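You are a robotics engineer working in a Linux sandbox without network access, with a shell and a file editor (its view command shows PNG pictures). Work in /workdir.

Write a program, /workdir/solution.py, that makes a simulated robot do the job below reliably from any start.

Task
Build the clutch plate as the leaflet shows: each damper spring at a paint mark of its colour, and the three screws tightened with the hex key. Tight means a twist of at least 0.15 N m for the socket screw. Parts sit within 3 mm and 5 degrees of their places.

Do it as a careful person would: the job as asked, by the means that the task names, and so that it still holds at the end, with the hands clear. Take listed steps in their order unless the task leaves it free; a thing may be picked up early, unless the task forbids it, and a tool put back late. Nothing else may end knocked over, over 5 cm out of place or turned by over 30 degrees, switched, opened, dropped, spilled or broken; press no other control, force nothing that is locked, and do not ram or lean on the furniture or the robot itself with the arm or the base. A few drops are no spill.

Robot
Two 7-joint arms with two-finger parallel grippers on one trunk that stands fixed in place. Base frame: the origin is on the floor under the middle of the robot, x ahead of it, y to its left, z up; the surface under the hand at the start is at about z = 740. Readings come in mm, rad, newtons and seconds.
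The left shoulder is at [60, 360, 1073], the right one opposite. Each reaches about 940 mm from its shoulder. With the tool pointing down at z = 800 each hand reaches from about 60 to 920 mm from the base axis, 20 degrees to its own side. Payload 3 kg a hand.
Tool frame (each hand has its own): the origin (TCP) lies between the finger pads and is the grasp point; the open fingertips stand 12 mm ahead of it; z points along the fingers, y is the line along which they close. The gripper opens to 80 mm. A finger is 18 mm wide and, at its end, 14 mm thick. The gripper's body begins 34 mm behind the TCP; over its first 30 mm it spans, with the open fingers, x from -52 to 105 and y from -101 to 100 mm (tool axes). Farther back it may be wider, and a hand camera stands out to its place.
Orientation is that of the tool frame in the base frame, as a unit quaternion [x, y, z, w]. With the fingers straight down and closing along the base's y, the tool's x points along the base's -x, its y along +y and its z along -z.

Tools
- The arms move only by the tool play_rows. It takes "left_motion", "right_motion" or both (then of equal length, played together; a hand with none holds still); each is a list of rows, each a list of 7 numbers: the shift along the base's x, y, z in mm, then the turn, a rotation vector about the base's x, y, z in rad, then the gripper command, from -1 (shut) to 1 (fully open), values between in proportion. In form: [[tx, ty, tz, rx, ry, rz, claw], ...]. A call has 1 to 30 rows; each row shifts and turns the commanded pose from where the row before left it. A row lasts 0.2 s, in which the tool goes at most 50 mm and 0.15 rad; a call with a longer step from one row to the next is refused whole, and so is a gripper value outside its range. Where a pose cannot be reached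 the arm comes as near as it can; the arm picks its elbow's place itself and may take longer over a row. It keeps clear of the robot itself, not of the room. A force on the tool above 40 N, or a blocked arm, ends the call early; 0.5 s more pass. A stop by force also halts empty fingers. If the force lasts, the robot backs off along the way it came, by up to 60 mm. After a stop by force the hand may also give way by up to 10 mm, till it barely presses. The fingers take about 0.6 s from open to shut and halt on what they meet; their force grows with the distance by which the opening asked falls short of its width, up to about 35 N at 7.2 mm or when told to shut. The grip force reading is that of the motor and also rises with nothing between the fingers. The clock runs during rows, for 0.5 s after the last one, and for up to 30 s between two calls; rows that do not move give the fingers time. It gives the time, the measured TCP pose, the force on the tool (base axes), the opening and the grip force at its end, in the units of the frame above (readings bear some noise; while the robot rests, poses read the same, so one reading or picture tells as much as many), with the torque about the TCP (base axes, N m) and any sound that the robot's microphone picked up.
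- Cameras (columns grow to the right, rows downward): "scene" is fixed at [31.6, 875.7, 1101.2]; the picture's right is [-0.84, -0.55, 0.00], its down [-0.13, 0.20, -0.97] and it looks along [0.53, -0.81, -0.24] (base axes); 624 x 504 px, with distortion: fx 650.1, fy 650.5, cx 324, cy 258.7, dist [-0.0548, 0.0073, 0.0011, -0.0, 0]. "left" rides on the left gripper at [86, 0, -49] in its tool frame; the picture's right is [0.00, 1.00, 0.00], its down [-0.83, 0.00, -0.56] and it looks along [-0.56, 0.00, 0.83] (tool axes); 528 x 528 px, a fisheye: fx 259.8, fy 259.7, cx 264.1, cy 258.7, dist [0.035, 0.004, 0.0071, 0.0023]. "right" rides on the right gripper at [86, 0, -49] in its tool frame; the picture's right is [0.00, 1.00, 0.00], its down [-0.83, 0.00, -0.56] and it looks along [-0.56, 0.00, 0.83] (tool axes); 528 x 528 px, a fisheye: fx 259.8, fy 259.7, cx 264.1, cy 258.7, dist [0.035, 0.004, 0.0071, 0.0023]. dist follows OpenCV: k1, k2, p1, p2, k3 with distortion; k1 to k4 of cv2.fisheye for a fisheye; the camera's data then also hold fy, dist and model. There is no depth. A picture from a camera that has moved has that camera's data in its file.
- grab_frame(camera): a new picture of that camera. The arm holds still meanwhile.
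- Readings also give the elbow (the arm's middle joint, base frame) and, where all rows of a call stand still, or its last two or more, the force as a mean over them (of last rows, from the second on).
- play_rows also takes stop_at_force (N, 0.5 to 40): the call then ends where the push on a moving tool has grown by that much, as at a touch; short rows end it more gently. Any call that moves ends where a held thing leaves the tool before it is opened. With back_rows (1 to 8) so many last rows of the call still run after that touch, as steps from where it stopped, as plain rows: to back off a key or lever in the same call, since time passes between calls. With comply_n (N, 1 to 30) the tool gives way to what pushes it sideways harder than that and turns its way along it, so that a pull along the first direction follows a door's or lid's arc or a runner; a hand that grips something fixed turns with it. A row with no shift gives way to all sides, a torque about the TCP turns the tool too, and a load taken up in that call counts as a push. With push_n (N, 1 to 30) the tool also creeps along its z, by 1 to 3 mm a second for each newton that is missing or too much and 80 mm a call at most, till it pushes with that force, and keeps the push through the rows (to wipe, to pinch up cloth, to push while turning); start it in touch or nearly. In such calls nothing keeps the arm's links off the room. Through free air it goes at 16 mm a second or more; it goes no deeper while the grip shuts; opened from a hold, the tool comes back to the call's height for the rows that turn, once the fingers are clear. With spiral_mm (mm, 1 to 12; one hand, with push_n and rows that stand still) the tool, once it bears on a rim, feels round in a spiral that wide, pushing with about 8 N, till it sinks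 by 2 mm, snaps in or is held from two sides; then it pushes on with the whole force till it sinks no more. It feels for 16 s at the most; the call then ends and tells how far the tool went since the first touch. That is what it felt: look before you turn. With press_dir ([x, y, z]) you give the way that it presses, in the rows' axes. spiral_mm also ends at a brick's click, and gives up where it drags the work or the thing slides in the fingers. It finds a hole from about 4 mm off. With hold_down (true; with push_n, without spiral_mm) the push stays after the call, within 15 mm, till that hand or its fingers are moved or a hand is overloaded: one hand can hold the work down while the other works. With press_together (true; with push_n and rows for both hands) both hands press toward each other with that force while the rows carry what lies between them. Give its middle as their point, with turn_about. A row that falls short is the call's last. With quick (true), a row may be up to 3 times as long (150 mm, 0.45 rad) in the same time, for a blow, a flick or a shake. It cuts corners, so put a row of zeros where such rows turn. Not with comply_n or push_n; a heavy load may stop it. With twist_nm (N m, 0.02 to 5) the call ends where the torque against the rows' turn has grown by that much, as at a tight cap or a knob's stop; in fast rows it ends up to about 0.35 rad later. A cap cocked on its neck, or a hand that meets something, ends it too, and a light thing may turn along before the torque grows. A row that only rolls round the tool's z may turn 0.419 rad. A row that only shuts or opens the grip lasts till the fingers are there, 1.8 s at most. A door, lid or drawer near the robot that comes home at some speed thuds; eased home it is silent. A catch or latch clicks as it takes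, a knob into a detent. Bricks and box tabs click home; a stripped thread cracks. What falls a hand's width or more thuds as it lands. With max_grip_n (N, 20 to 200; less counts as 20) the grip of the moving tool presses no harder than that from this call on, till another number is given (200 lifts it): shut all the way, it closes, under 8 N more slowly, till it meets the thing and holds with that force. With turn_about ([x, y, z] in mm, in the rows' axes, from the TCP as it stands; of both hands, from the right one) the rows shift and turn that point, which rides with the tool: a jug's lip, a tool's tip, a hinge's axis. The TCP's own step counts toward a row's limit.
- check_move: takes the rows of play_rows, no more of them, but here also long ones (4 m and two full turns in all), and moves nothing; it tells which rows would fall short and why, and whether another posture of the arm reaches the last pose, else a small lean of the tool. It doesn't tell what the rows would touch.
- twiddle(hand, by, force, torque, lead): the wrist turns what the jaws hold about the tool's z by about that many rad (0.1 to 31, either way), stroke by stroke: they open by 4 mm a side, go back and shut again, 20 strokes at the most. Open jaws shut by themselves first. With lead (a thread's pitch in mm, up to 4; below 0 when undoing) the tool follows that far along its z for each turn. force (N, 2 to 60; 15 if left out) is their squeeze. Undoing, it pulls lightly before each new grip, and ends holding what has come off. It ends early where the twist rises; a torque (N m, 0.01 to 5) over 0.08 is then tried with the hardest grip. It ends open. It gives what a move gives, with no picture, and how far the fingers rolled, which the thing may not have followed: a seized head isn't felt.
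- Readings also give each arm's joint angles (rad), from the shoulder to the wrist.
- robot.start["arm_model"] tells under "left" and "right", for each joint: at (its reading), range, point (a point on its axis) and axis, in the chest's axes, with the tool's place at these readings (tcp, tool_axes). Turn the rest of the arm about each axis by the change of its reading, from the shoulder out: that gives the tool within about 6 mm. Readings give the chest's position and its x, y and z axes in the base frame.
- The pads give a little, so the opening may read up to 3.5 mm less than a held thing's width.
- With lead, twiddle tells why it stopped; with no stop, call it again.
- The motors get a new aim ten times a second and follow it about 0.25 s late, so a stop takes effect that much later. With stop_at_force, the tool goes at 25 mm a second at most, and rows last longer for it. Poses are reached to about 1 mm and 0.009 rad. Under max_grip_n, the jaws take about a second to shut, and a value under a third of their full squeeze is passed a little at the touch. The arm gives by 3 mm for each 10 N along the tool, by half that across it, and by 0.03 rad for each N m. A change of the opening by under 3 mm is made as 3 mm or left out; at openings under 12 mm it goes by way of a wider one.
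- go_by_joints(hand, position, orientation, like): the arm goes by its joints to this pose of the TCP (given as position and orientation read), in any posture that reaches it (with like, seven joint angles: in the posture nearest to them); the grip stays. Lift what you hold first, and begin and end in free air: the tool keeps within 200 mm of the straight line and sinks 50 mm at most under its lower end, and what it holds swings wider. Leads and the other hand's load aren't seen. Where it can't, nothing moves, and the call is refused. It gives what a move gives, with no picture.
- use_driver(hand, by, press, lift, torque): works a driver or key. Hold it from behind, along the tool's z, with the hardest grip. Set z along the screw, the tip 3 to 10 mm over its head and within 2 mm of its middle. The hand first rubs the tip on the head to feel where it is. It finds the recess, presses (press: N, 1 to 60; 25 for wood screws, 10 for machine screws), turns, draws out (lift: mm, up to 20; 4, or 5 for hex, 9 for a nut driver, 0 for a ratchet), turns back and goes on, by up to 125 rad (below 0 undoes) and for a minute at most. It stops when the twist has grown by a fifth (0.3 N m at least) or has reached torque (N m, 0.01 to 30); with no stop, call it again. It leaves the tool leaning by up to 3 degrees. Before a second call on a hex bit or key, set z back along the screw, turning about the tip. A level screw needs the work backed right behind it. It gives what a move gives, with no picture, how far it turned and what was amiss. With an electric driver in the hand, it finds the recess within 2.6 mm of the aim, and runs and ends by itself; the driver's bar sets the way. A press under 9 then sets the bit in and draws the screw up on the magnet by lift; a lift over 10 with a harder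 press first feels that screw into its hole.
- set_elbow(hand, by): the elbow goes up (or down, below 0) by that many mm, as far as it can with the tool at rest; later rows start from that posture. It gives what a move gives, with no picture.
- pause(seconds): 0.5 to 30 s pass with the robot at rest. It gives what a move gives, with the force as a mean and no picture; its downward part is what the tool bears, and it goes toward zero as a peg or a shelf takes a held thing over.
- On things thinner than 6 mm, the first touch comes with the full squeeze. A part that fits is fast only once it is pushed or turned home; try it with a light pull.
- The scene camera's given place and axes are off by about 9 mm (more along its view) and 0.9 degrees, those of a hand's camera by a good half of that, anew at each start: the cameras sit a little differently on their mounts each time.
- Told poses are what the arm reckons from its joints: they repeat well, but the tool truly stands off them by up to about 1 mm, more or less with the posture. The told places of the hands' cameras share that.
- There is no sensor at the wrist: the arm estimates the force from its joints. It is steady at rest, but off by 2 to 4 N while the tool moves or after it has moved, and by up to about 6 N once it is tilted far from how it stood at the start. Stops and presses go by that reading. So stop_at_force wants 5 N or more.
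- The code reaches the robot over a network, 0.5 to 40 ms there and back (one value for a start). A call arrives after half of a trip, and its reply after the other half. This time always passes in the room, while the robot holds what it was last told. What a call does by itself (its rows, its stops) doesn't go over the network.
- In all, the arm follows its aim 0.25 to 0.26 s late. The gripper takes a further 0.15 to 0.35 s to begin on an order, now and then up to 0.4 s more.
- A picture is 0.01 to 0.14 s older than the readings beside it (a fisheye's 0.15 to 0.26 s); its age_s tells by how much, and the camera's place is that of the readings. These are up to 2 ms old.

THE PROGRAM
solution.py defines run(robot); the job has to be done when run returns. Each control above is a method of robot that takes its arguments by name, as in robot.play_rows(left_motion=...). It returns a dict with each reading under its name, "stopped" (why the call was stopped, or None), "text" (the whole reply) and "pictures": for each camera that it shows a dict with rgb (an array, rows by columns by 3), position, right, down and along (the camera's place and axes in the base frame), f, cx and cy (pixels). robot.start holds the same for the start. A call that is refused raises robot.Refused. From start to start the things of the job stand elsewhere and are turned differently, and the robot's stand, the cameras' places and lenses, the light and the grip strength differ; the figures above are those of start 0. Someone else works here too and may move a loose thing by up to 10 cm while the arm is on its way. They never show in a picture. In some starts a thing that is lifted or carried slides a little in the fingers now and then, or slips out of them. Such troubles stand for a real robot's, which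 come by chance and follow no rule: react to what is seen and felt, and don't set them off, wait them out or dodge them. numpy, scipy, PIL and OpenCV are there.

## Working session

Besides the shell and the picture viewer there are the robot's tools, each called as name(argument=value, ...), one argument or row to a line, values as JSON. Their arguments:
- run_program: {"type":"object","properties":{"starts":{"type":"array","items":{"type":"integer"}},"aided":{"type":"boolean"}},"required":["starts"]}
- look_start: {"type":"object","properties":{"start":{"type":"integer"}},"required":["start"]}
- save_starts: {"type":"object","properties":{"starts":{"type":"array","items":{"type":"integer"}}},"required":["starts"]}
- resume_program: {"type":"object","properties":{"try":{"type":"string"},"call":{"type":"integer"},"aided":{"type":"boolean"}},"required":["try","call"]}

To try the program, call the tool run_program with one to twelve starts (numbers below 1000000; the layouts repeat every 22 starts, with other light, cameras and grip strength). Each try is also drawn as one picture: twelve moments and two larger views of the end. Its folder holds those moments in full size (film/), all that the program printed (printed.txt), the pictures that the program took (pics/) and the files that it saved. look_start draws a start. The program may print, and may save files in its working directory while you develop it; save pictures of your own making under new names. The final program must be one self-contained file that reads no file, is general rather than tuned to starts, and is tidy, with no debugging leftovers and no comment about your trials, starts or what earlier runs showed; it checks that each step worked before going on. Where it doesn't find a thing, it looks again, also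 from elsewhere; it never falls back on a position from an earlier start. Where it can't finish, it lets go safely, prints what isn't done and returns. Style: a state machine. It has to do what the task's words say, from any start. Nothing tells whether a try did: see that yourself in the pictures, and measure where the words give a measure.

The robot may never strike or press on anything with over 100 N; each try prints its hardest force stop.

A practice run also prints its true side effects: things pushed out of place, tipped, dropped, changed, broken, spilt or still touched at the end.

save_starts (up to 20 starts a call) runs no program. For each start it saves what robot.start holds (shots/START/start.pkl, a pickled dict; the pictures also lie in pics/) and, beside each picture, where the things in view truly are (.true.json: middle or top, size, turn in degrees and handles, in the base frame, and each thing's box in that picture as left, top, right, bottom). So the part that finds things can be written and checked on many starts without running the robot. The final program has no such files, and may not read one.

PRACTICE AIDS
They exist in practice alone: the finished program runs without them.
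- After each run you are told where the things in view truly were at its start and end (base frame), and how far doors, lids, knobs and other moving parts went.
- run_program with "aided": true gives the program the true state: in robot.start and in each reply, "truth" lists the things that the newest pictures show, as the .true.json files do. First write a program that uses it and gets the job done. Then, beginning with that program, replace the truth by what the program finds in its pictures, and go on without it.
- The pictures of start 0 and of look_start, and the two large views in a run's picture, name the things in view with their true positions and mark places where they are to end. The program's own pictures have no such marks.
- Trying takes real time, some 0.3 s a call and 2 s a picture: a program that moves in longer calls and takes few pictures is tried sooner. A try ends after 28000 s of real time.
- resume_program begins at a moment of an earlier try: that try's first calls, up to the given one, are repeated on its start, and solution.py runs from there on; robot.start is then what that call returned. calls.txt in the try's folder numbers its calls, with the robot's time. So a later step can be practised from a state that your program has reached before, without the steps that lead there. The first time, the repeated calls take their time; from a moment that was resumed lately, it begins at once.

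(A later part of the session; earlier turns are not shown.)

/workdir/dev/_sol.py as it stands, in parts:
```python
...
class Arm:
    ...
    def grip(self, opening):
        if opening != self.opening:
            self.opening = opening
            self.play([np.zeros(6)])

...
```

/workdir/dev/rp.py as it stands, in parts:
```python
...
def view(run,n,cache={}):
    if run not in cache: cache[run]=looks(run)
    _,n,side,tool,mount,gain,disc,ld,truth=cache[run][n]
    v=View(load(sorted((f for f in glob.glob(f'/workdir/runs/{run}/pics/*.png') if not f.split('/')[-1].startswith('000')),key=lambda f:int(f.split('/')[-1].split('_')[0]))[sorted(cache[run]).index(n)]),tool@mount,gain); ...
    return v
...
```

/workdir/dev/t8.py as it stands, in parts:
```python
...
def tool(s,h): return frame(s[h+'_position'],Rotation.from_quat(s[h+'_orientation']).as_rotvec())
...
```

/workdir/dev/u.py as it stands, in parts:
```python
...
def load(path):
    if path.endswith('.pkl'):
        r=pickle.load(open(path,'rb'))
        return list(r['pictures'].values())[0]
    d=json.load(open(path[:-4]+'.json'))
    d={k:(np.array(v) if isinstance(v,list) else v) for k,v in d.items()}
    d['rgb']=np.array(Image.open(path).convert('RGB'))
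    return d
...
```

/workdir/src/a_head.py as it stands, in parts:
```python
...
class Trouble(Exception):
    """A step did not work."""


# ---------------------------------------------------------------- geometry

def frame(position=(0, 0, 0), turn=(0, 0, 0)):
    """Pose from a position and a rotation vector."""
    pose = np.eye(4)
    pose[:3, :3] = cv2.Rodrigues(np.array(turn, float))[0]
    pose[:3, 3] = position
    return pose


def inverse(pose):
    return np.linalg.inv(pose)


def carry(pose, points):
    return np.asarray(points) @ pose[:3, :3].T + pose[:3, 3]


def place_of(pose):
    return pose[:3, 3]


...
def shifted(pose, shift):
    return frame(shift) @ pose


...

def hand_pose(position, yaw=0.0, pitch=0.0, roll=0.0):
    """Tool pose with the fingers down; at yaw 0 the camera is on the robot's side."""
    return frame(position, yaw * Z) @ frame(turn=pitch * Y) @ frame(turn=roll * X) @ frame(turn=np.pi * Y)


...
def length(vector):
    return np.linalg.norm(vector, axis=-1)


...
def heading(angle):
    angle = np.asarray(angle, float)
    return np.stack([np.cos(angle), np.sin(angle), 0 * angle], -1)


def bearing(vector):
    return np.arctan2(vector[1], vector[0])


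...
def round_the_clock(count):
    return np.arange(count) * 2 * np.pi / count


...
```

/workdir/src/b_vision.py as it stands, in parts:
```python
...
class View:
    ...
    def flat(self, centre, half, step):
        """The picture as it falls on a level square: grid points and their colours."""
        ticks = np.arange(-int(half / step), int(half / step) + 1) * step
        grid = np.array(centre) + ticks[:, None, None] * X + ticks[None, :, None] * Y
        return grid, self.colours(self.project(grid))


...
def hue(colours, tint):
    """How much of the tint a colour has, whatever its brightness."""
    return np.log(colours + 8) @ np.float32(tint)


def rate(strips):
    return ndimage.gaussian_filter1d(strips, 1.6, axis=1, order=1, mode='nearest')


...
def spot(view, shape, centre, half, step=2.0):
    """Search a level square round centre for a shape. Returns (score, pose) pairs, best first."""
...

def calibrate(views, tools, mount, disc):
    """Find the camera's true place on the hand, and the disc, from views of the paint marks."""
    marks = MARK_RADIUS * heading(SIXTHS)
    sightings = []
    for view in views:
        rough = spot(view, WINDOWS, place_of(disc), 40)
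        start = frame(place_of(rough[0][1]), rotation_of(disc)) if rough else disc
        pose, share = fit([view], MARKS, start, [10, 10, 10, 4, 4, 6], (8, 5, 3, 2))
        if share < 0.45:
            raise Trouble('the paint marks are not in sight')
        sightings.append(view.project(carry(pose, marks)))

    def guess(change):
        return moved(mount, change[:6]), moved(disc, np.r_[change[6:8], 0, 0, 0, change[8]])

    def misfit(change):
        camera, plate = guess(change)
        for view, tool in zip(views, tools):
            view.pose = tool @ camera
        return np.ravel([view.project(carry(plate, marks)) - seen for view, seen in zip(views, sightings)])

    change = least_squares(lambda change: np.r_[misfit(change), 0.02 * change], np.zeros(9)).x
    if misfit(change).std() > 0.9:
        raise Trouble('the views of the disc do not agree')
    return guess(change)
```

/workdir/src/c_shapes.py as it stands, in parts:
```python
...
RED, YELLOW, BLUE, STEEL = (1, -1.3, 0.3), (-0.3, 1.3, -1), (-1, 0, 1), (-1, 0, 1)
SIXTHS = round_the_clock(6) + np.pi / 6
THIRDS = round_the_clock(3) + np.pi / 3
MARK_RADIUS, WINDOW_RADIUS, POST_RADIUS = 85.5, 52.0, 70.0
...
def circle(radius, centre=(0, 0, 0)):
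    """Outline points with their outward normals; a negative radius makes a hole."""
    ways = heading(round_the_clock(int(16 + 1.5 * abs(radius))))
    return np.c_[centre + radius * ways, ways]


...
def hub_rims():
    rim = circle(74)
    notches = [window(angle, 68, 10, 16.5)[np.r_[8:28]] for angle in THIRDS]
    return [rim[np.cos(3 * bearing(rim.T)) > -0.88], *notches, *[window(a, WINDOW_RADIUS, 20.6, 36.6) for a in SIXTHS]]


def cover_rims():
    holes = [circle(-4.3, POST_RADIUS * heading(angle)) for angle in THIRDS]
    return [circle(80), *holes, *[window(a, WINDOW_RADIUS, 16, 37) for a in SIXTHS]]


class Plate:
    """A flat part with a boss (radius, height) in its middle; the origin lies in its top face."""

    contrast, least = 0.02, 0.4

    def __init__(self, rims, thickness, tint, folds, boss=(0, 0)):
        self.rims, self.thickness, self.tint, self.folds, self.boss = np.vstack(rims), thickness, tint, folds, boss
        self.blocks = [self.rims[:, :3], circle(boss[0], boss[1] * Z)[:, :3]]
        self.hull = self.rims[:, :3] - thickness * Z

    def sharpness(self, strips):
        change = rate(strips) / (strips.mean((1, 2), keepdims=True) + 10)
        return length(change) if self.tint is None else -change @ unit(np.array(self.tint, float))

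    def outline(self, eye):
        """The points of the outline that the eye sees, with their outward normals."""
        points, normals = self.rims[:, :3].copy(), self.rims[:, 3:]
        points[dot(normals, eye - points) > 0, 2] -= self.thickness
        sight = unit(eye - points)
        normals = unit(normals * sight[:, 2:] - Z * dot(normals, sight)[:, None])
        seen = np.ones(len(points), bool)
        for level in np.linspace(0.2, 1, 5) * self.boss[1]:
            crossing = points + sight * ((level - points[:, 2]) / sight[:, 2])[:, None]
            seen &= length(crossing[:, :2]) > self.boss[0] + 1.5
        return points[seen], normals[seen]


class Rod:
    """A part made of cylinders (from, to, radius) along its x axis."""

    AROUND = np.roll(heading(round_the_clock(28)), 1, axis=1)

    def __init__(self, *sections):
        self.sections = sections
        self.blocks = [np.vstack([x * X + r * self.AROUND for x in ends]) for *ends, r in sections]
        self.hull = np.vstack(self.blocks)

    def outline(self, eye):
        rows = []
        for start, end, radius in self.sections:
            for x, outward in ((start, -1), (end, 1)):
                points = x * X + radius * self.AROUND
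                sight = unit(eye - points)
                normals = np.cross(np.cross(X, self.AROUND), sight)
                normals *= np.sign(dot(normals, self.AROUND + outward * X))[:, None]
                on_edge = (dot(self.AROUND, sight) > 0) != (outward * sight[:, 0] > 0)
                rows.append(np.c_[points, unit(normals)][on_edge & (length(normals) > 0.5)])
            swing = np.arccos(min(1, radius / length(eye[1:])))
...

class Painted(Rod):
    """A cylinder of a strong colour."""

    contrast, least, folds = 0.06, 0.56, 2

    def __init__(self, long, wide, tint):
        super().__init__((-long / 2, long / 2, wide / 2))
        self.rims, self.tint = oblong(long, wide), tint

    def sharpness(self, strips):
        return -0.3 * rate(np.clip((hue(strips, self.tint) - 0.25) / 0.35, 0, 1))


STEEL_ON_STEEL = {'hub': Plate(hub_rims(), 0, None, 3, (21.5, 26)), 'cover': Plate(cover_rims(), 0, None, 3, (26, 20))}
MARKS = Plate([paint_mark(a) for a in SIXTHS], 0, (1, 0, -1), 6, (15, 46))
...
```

```bash
cd /workdir && cp -r src dev/src_v1 && python3 - <<'E'
import re
def sub(path, old, new, n=1):
    s=open(path).read(); assert s.count(old)>=1, (path, old); open(path,'w').write(s.replace(old,new,n))
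A='src/a_head.py'
sub(A,'''    """A step did not work."""
''','''    """A step did not work."""


class Missed(Trouble):
    """A thing was not seen or cannot be reached; nothing has been touched."""
''')
sub(A,'''def hand_pose(''','''def spun(pose, angle):
    """The pose turned about the upright through its origin."""
    return frame(place_of(pose), angle * Z) @ frame(-place_of(pose)) @ pose


def attitude(yaw, rise):
    """Pose whose x axis has this heading and rises by this angle."""
    return frame(turn=yaw * Z) @ frame(turn=-rise * Y)


def slant_of(tool):
    """How far the fingers are from pointing straight down."""
    return np.arccos(np.clip(-tool[2, 2], -1, 1))


def hand_pose(''')
s=open(A).read().rstrip('\n')+'\n\n\n'; open(A,'w').write(s)
B='src/b_vision.py'
s=open(B).read().lstrip('\n'); open(B,'w').write(s)
sub(B,'''def calibrate(''','''def dark_spots(view, centre, half):
    """Search a level square round centre for dark things of a screw's size, like spot."""
    grid, colours = view.flat(centre, half + 24, 1.5)
    tone = hue(colours, BRIGHT)
    ground = ndimage.percentile_filter(tone, 25, footprint=cv2.circle(np.zeros((25, 25)), (12, 12), 11, 1))
    scores = ndimage.gaussian_filter(np.clip((ground - tone) / 0.25, 0, 1), 3)[16:-16, 16:-16]
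    peaks = np.argwhere((scores == ndimage.maximum_filter(scores, 13)) & (scores > 0.55))
    found = [(scores[i, j], frame(grid[i + 16, j + 16]) @ UPRIGHT) for i, j in peaks]
    return sorted(found, key=lambda item: -item[0])


def calibrate(''')
C='src/c_shapes.py'
sub(C,'''SIXTHS =''','''ORANGE, BRIGHT = (1.6, -2, 0.4), (1, 0, -0.5)
UPRIGHT = attitude(0, np.pi / 2)
KEY_LENGTH = 108
SIXTHS =''')
sub(C,'''    contrast, least = 0.02, 0.4
''','''    contrast, least, sure = 0.02, 0.4, 0.6
    play = (2, 2, 2, 2, 2, 4)
    leans = [frame(turn=lean * way) for lean in (0.1, 0.22, 0.34) for way in heading(round_the_clock(8))]
''')
sub(C,'''    def outline(self, eye):
        """The points of the outline that the eye sees''','''    def steadied(self, pose):
        """The pose made level if it nearly is."""
        return frame(place_of(pose), bearing(pose[:3, 0]) * Z) if pose[2, 2] > 0.995 else pose

    def outline(self, eye):
        """The points of the outline that the eye sees''')
sub(C,'''    """A part made of cylinders (from, to, radius) along its x axis."""

''','''    """A dark part made of cylinders (from, to, radius) along its x axis."""

''')
sub(C,'''        self.hull = np.vstack(self.blocks)

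''','''        self.hull = np.vstack(self.blocks)

    def sharpness(self, strips):
        return 0.4 * rate(hue(strips, BRIGHT))

    def steadied(self, pose):
        """The pose without roll, and at a rise at which the part rests if it is near one."""
        rise = np.arcsin(np.clip(pose[2, 0], -1, 1))
        nearest = min(self.rises, key=lambda other: abs(other - rise))
        return frame(place_of(pose)) @ attitude(bearing(pose[:3, 0]), nearest if abs(nearest - rise) < self.slack else rise)

''')
sub(C,'''class Painted(Rod):
    """A cylinder of a strong colour."""

    contrast, least, folds = 0.06, 0.56, 2
''','''class Screw(Rod):
    """A socket screw; its x axis points from the tip to the head."""

    sure, play = 1.0, (3, 3, 3, 0, 15, 15)
    rises, slack = (np.pi / 2, -np.pi / 2, 0.02, 0.27), 0.13
    leans = [inverse(UPRIGHT) @ attitude(yaw, rise) for rise, count in
             ((0.12, 12), (-0.55, 10), (0.8, 8), (-np.pi / 2, 1)) for yaw in round_the_clock(count)]

    def __init__(self):
        super().__init__((-10, 2, 4), (2, 10, 6.5))


class Painted(Rod):
    """A cylinder of a strong colour."""

    contrast, least, sure, folds = 0.06, 0.56, 0.7, 2
    play = (3, 3, 3, 0, 10, 10)
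    rises, slack = (0,), 0.06
    leans = [attitude(0, rise) for rise in (0.35, -0.35)]
''')
sub(C,'''STEEL_ON_STEEL =''','''class Key(Painted):
    """The hex key by its handle; the shaft hangs from the handle's middle."""

    shaft = Rod((-KEY_LENGTH, -12, 3.2))

    def __init__(self):
        super().__init__(80, 16, ORANGE)
        self.hull = np.vstack([self.hull, carry(UPRIGHT, self.shaft.hull[::7])])


STEEL_ON_STEEL =''')
E
cat > src/d_parts.py <<'E'
# ---------------------------------------------------------------- the parts and the leaflet's steps

DISC_LEVEL, BOARD_LEVEL, TABLE_LEVEL = 778.3, 752.3, 740.3
SPARE_PLACES = [(x, side * y) for x in (-40, 30, 90) for y in (210, 290) for side in (-1, 1)]
KEY_STAND = (-144, -350)
LEAD = 1.25

# rest: height of the origin over what the part lies on. alike: turns that leave the part the same.
# entry: lift from which it is lowered onto its seat. drop: least lift at which it is let go.
# pat: the jaws' opening for a pat on the seated part, and the height of its top there over the origin.
Kind = namedtuple('Kind', 'name shape side rest holds alike entry drop pat', defaults=[None])
# A way to hold a part: the hand's pose in the part's frame, and the jaws before and in the grip.
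Hold = namedtuple('Hold', 'cost pose opening width')
Part = namedtuple('Part', 'kind pose width', defaults=[0])


def spins(count, axis=Z):
    return [frame(turn=angle * axis) for angle in round_the_clock(count)]


def ring(name, thickness, tint):
    holds = [Hold(0, hand_pose((10.5 - thickness) * Z), 68, 57.1)]
    shape = Plate([circle(29), circle(-21.5)], thickness, tint, None)
    return Kind(name, shape, 'right', thickness, holds, spins(12), 30, 3, (48, 0))


def spring(name, tint):
    """Taken by its ends, a spring lies centred in the jaws; its sides are the second choice."""
    holds = [Hold(abs(offset) / 2, hand_pose((0, offset, 15), np.pi / 2), 48, 34.5) for offset in (0, -3, 3)]
    holds += [Hold(5 + abs(offset) / 6, hand_pose((offset, 0, 9)), 30, 18.5) for offset in (0, -6, 6)]
    alike = [turn @ frame(turn=roll * X) for turn in spins(2) for roll in (0, -0.12, 0.12, -0.24, 0.24)]
    return Kind(name, Painted(34, 19.4, tint), 'left', 10, holds, alike, 18, 5.5, (12, 9.7))


def boss_holds(height, width):
    return [Hold(0, hand_pose(height * Z, yaw), width + 14, width) for yaw in np.arange(4) * np.pi / 6]


def screw_holds():
    """By the head, at any angle to the screw; or by its two ends."""
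    angles = np.radians([0, 10, 20, 32, 45, 56, 64, 69, 73, 90, 105, 120, 135, 150, 165, 180])
    holds = [Hold(cost, frame(6 * X, (angle - np.pi / 2) * Y) @ frame((offset, 0, -depth)), 24, 12.2) for angle in angles
             for cost, offset, depth in ((0, 0, 7), (0.3, 0, 9.3), (2, 3, 9.3), (2, -3, 9.3))]
    return holds + [Hold(3, hand_pose((0, offset, 8), np.pi / 2, 0, roll), 32, 19.3)
                    for offset in (0, -3, 3) for roll in (0, -0.27, 0.27)]


def key_holds():
    slants = [0 * Z, *[slant * way for slant in (0.17, 0.28, 0.38) for way in heading(round_the_clock(8))]]
    return [Hold(4 * length(slant), hand_pose(0 * Z, 0, *slant[:2]), 34, 15.2) for slant in slants]


WASHER = ring('friction washer', 3, RED)
BLUE_RING = ring('preload ring', 2, BLUE)
RED_SPRING, YELLOW_SPRING = spring('red spring', RED), spring('yellow spring', YELLOW)
HUB = Kind('hub', Plate(hub_rims(), 6, STEEL, 3, (21.5, 26)), 'left', 6, boss_holds(22, 43), spins(3), 48, 0)
COVER = Kind('cover', Plate(cover_rims(), 2.5, STEEL, 3, (26, 11.5)), 'right', 2.5, boss_holds(14, 51.9),
             spins(3), 34, 0)
SCREW = Kind('screw', Screw(), 'right', 10, screw_holds(), spins(24, X), 11, 0)
KEY = Kind('hex key', Key(), 'right', KEY_LENGTH, key_holds(), spins(2), 40, 0)
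KEY_IN_STAND = frame((*KEY_STAND, BOARD_LEVEL + KEY_LENGTH - DISC_LEVEL), np.pi / 2 * Z)


def leaflet(colours):
    """The parts in their order with their seats; colours tells which spring each paint mark asks for."""
    springs = [Part(kind, frame(WINDOW_RADIUS * heading(angle) + 6 * Z, (angle + np.pi / 2) * Z))
               for kind in (RED_SPRING, YELLOW_SPRING) for angle, mark in zip(SIXTHS, colours) if mark is kind]
    screws = [Part(SCREW, frame(POST_RADIUS * heading(angle) + 22 * Z) @ UPRIGHT) for angle in THIRDS]
    return [Part(WASHER, frame(3 * Z)), Part(HUB, frame(9 * Z)), *springs, Part(WASHER, frame(12 * Z)),
            Part(BLUE_RING, frame(14 * Z)), Part(COVER, frame(16.5 * Z)), *screws, Part(KEY, KEY_IN_STAND)]


def resting(kind, place, turn, level):
    """The pose in which a part, so turned, just touches a surface."""
    return frame((*place[:2], level - carry(turn, kind.shape.hull)[:, 2].min())) @ turn


def stands():
    """Poses of a screw that stands on its tip on the disc's facing."""
    return [(6, resting(SCREW, 118 * heading(angle), UPRIGHT, 0)) for angle in np.radians(np.arange(90, 271, 15))]


def beds(kind):
    """Poses in which a part can be laid on the board. A screw is best left with its head towards the robot."""
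    rises = (0, -0.55, 0.6) if kind is SCREW else (0,)
    return [(14 + abs(yaw) + 5 * abs(rise), resting(kind, place, attitude(np.pi + yaw, rise), BOARD_LEVEL - DISC_LEVEL))
            for place in SPARE_PLACES for yaw in (0, -0.8, 0.8, -1.6, 1.6) for rise in rises]


E
cat > src/e_room.py <<'E'
# ---------------------------------------------------------------- room to move

BOARD = ((-175, -392), (152, 392))
TABLE_EDGE, WALL = -221, -615
PEGS = [(-74, y) for y in (-190, -265, -340)]
CUPS = [(-142, y) for y in (-180, -228, -276)]
FIXTURES = [((0, 0), 140, 778), ((0, 0), 15, 824), (KEY_STAND, 11, 785),
            *[(POST_RADIUS * heading(angle)[:2], 7, 792) for angle in THIRDS],
            *[(peg, 24, 760) for peg in PEGS], *[(peg, 17, 767) for peg in PEGS], *[(cup, 10, 765) for cup in CUPS]]


@lru_cache(maxsize=None)
def hand_points(opening):
    """Points that fill the hand, from boxes in the tool frame: (x from, to, y from, to, z from, to, spacing)."""
    gap = opening / 2
    boxes = [(-half, half, *sorted([side * gap, side * (gap + thick)]), *span, 3)
             for side in (-1, 1) for half, thick, span in ((9, 14, (-8, 12)), (11, 28, (-34, -8)))]
    boxes += [(-34, 34, -103, 103, -100, -33, 9), (-54, 108, -24, 24, -75, -33, 9), (-52, 52, -52, 52, -260, -100, 13)]
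    clouds = []
    for x0, x1, y0, y1, z0, z1, spacing in boxes:
        ticks = [np.linspace(a, b, int((b - a) / step) + 2) for a, b, step in
                 ((x0, x1, spacing), (y0, y1, spacing), (z0, z1, 2 * spacing))]
        clouds.append(np.stack(np.meshgrid(*ticks), -1).reshape(-1, 3))
    return np.vstack(clouds)


def hand_with(load, opening):
    """The hand and its load as points in the tool frame."""
    points = hand_points(round(opening))
    return np.vstack([points, carry(load.pose, load.kind.shape.hull)]) if load else points


class Room:
    """The heights of all that stands on the table, on a grid of 1 mm round the disc."""

    CORNER, SIZE = np.array([-450, -800]), (1000, 1600)

    def __init__(self, disc):
        self.disc = disc
        self.built, self.loose = [Part(KEY, disc @ KEY_IN_STAND)], []

    def at(self, place, level):
        """A place on the board in the base frame."""
        return np.r_[carry(self.disc, np.r_[place, 0])[:2], level]

    def cells(self, points):
        cells = carry(inverse(self.disc), points)[..., :2] - self.CORNER
        return np.clip(cells.round().astype(int), 0, np.array(self.SIZE) - 1)

    def heights(self, margin=0, parts=()):
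        """The map with the fixtures, the built and the given parts, all widened by the margin."""
        heights = np.full(self.SIZE, TABLE_LEVEL, np.float32)
        (x0, y0), (x1, y1) = np.array(BOARD) + [[-margin], [margin]] - self.CORNER
        heights[x0:x1, y0:y1] = BOARD_LEVEL
        xs, ys = (np.arange(size) + corner for size, corner in zip(self.SIZE, self.CORNER))
        heights[:, np.abs(ys + 40) < 290 + margin] += np.clip(3 * (xs - 165 + margin), 0, 265)[:, None]
        heights[:, ys < WALL + 10 + margin] = 3000
        blocks = [circle(radius, self.at(place, top))[:, :3] for place, radius, top in FIXTURES]
        blocks += [carry(part.pose, block) for part in (*self.built, *parts) for block in part.kind.shape.blocks]
        for block in sorted(blocks, key=lambda block: block[:, 2].max()):
            outline = cv2.convexHull(self.cells(block)[:, ::-1].astype(np.int32))
            cv2.fillConvexPoly(heights, outline, block[:, 2].max())
            cv2.polylines(heights, [outline], True, block[:, 2].max(), max(1, 2 * margin))
        return heights

    def maps(self, parts=(), margins=(8, 4, 2, 1)):
        """Maps with ever smaller margins, each with a cost for the crowding."""
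        return [(self.heights(margin, parts), 4 / margin ** 1.5) for margin in margins]

    def under(self, heights, points):
        return heights[tuple(self.cells(points).T)]

    def headroom(self, heights, points):
        return (points[:, 2] - self.under(heights, points)).min()

    def settled(self, part, eye):
        """The part moved along the line of sight to where it rests on what lies under it."""
        heights, pose = self.heights(), part.pose
        for _ in range(2):
            levels = self.under(heights, carry(pose, part.kind.shape.hull))
            pose = along_sight(pose, eye, np.percentile(levels[levels < 830] if levels.min() < 830 else BOARD_LEVEL, 70)
                               + part.kind.rest)
        return Part(part.kind, pose)

    def surfaces(self, part):
        """The levels on which the lowest point of a part may lie."""
        radius = length(part.kind.shape.hull[:, :2]).max() + 6
        around = np.vstack([place_of(part.pose) + r * heading(round_the_clock(24)) for r in (0, radius / 2, radius)])
        return [level for level in np.unique(self.under(self.heights(), around).round()) if level < 820]


def along_sight(pose, eye, level):
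    sight = place_of(pose) - eye
    return shifted(pose, sight * (level - pose[2, 3]) / sight[2])


E
```

```text
(no output)
```

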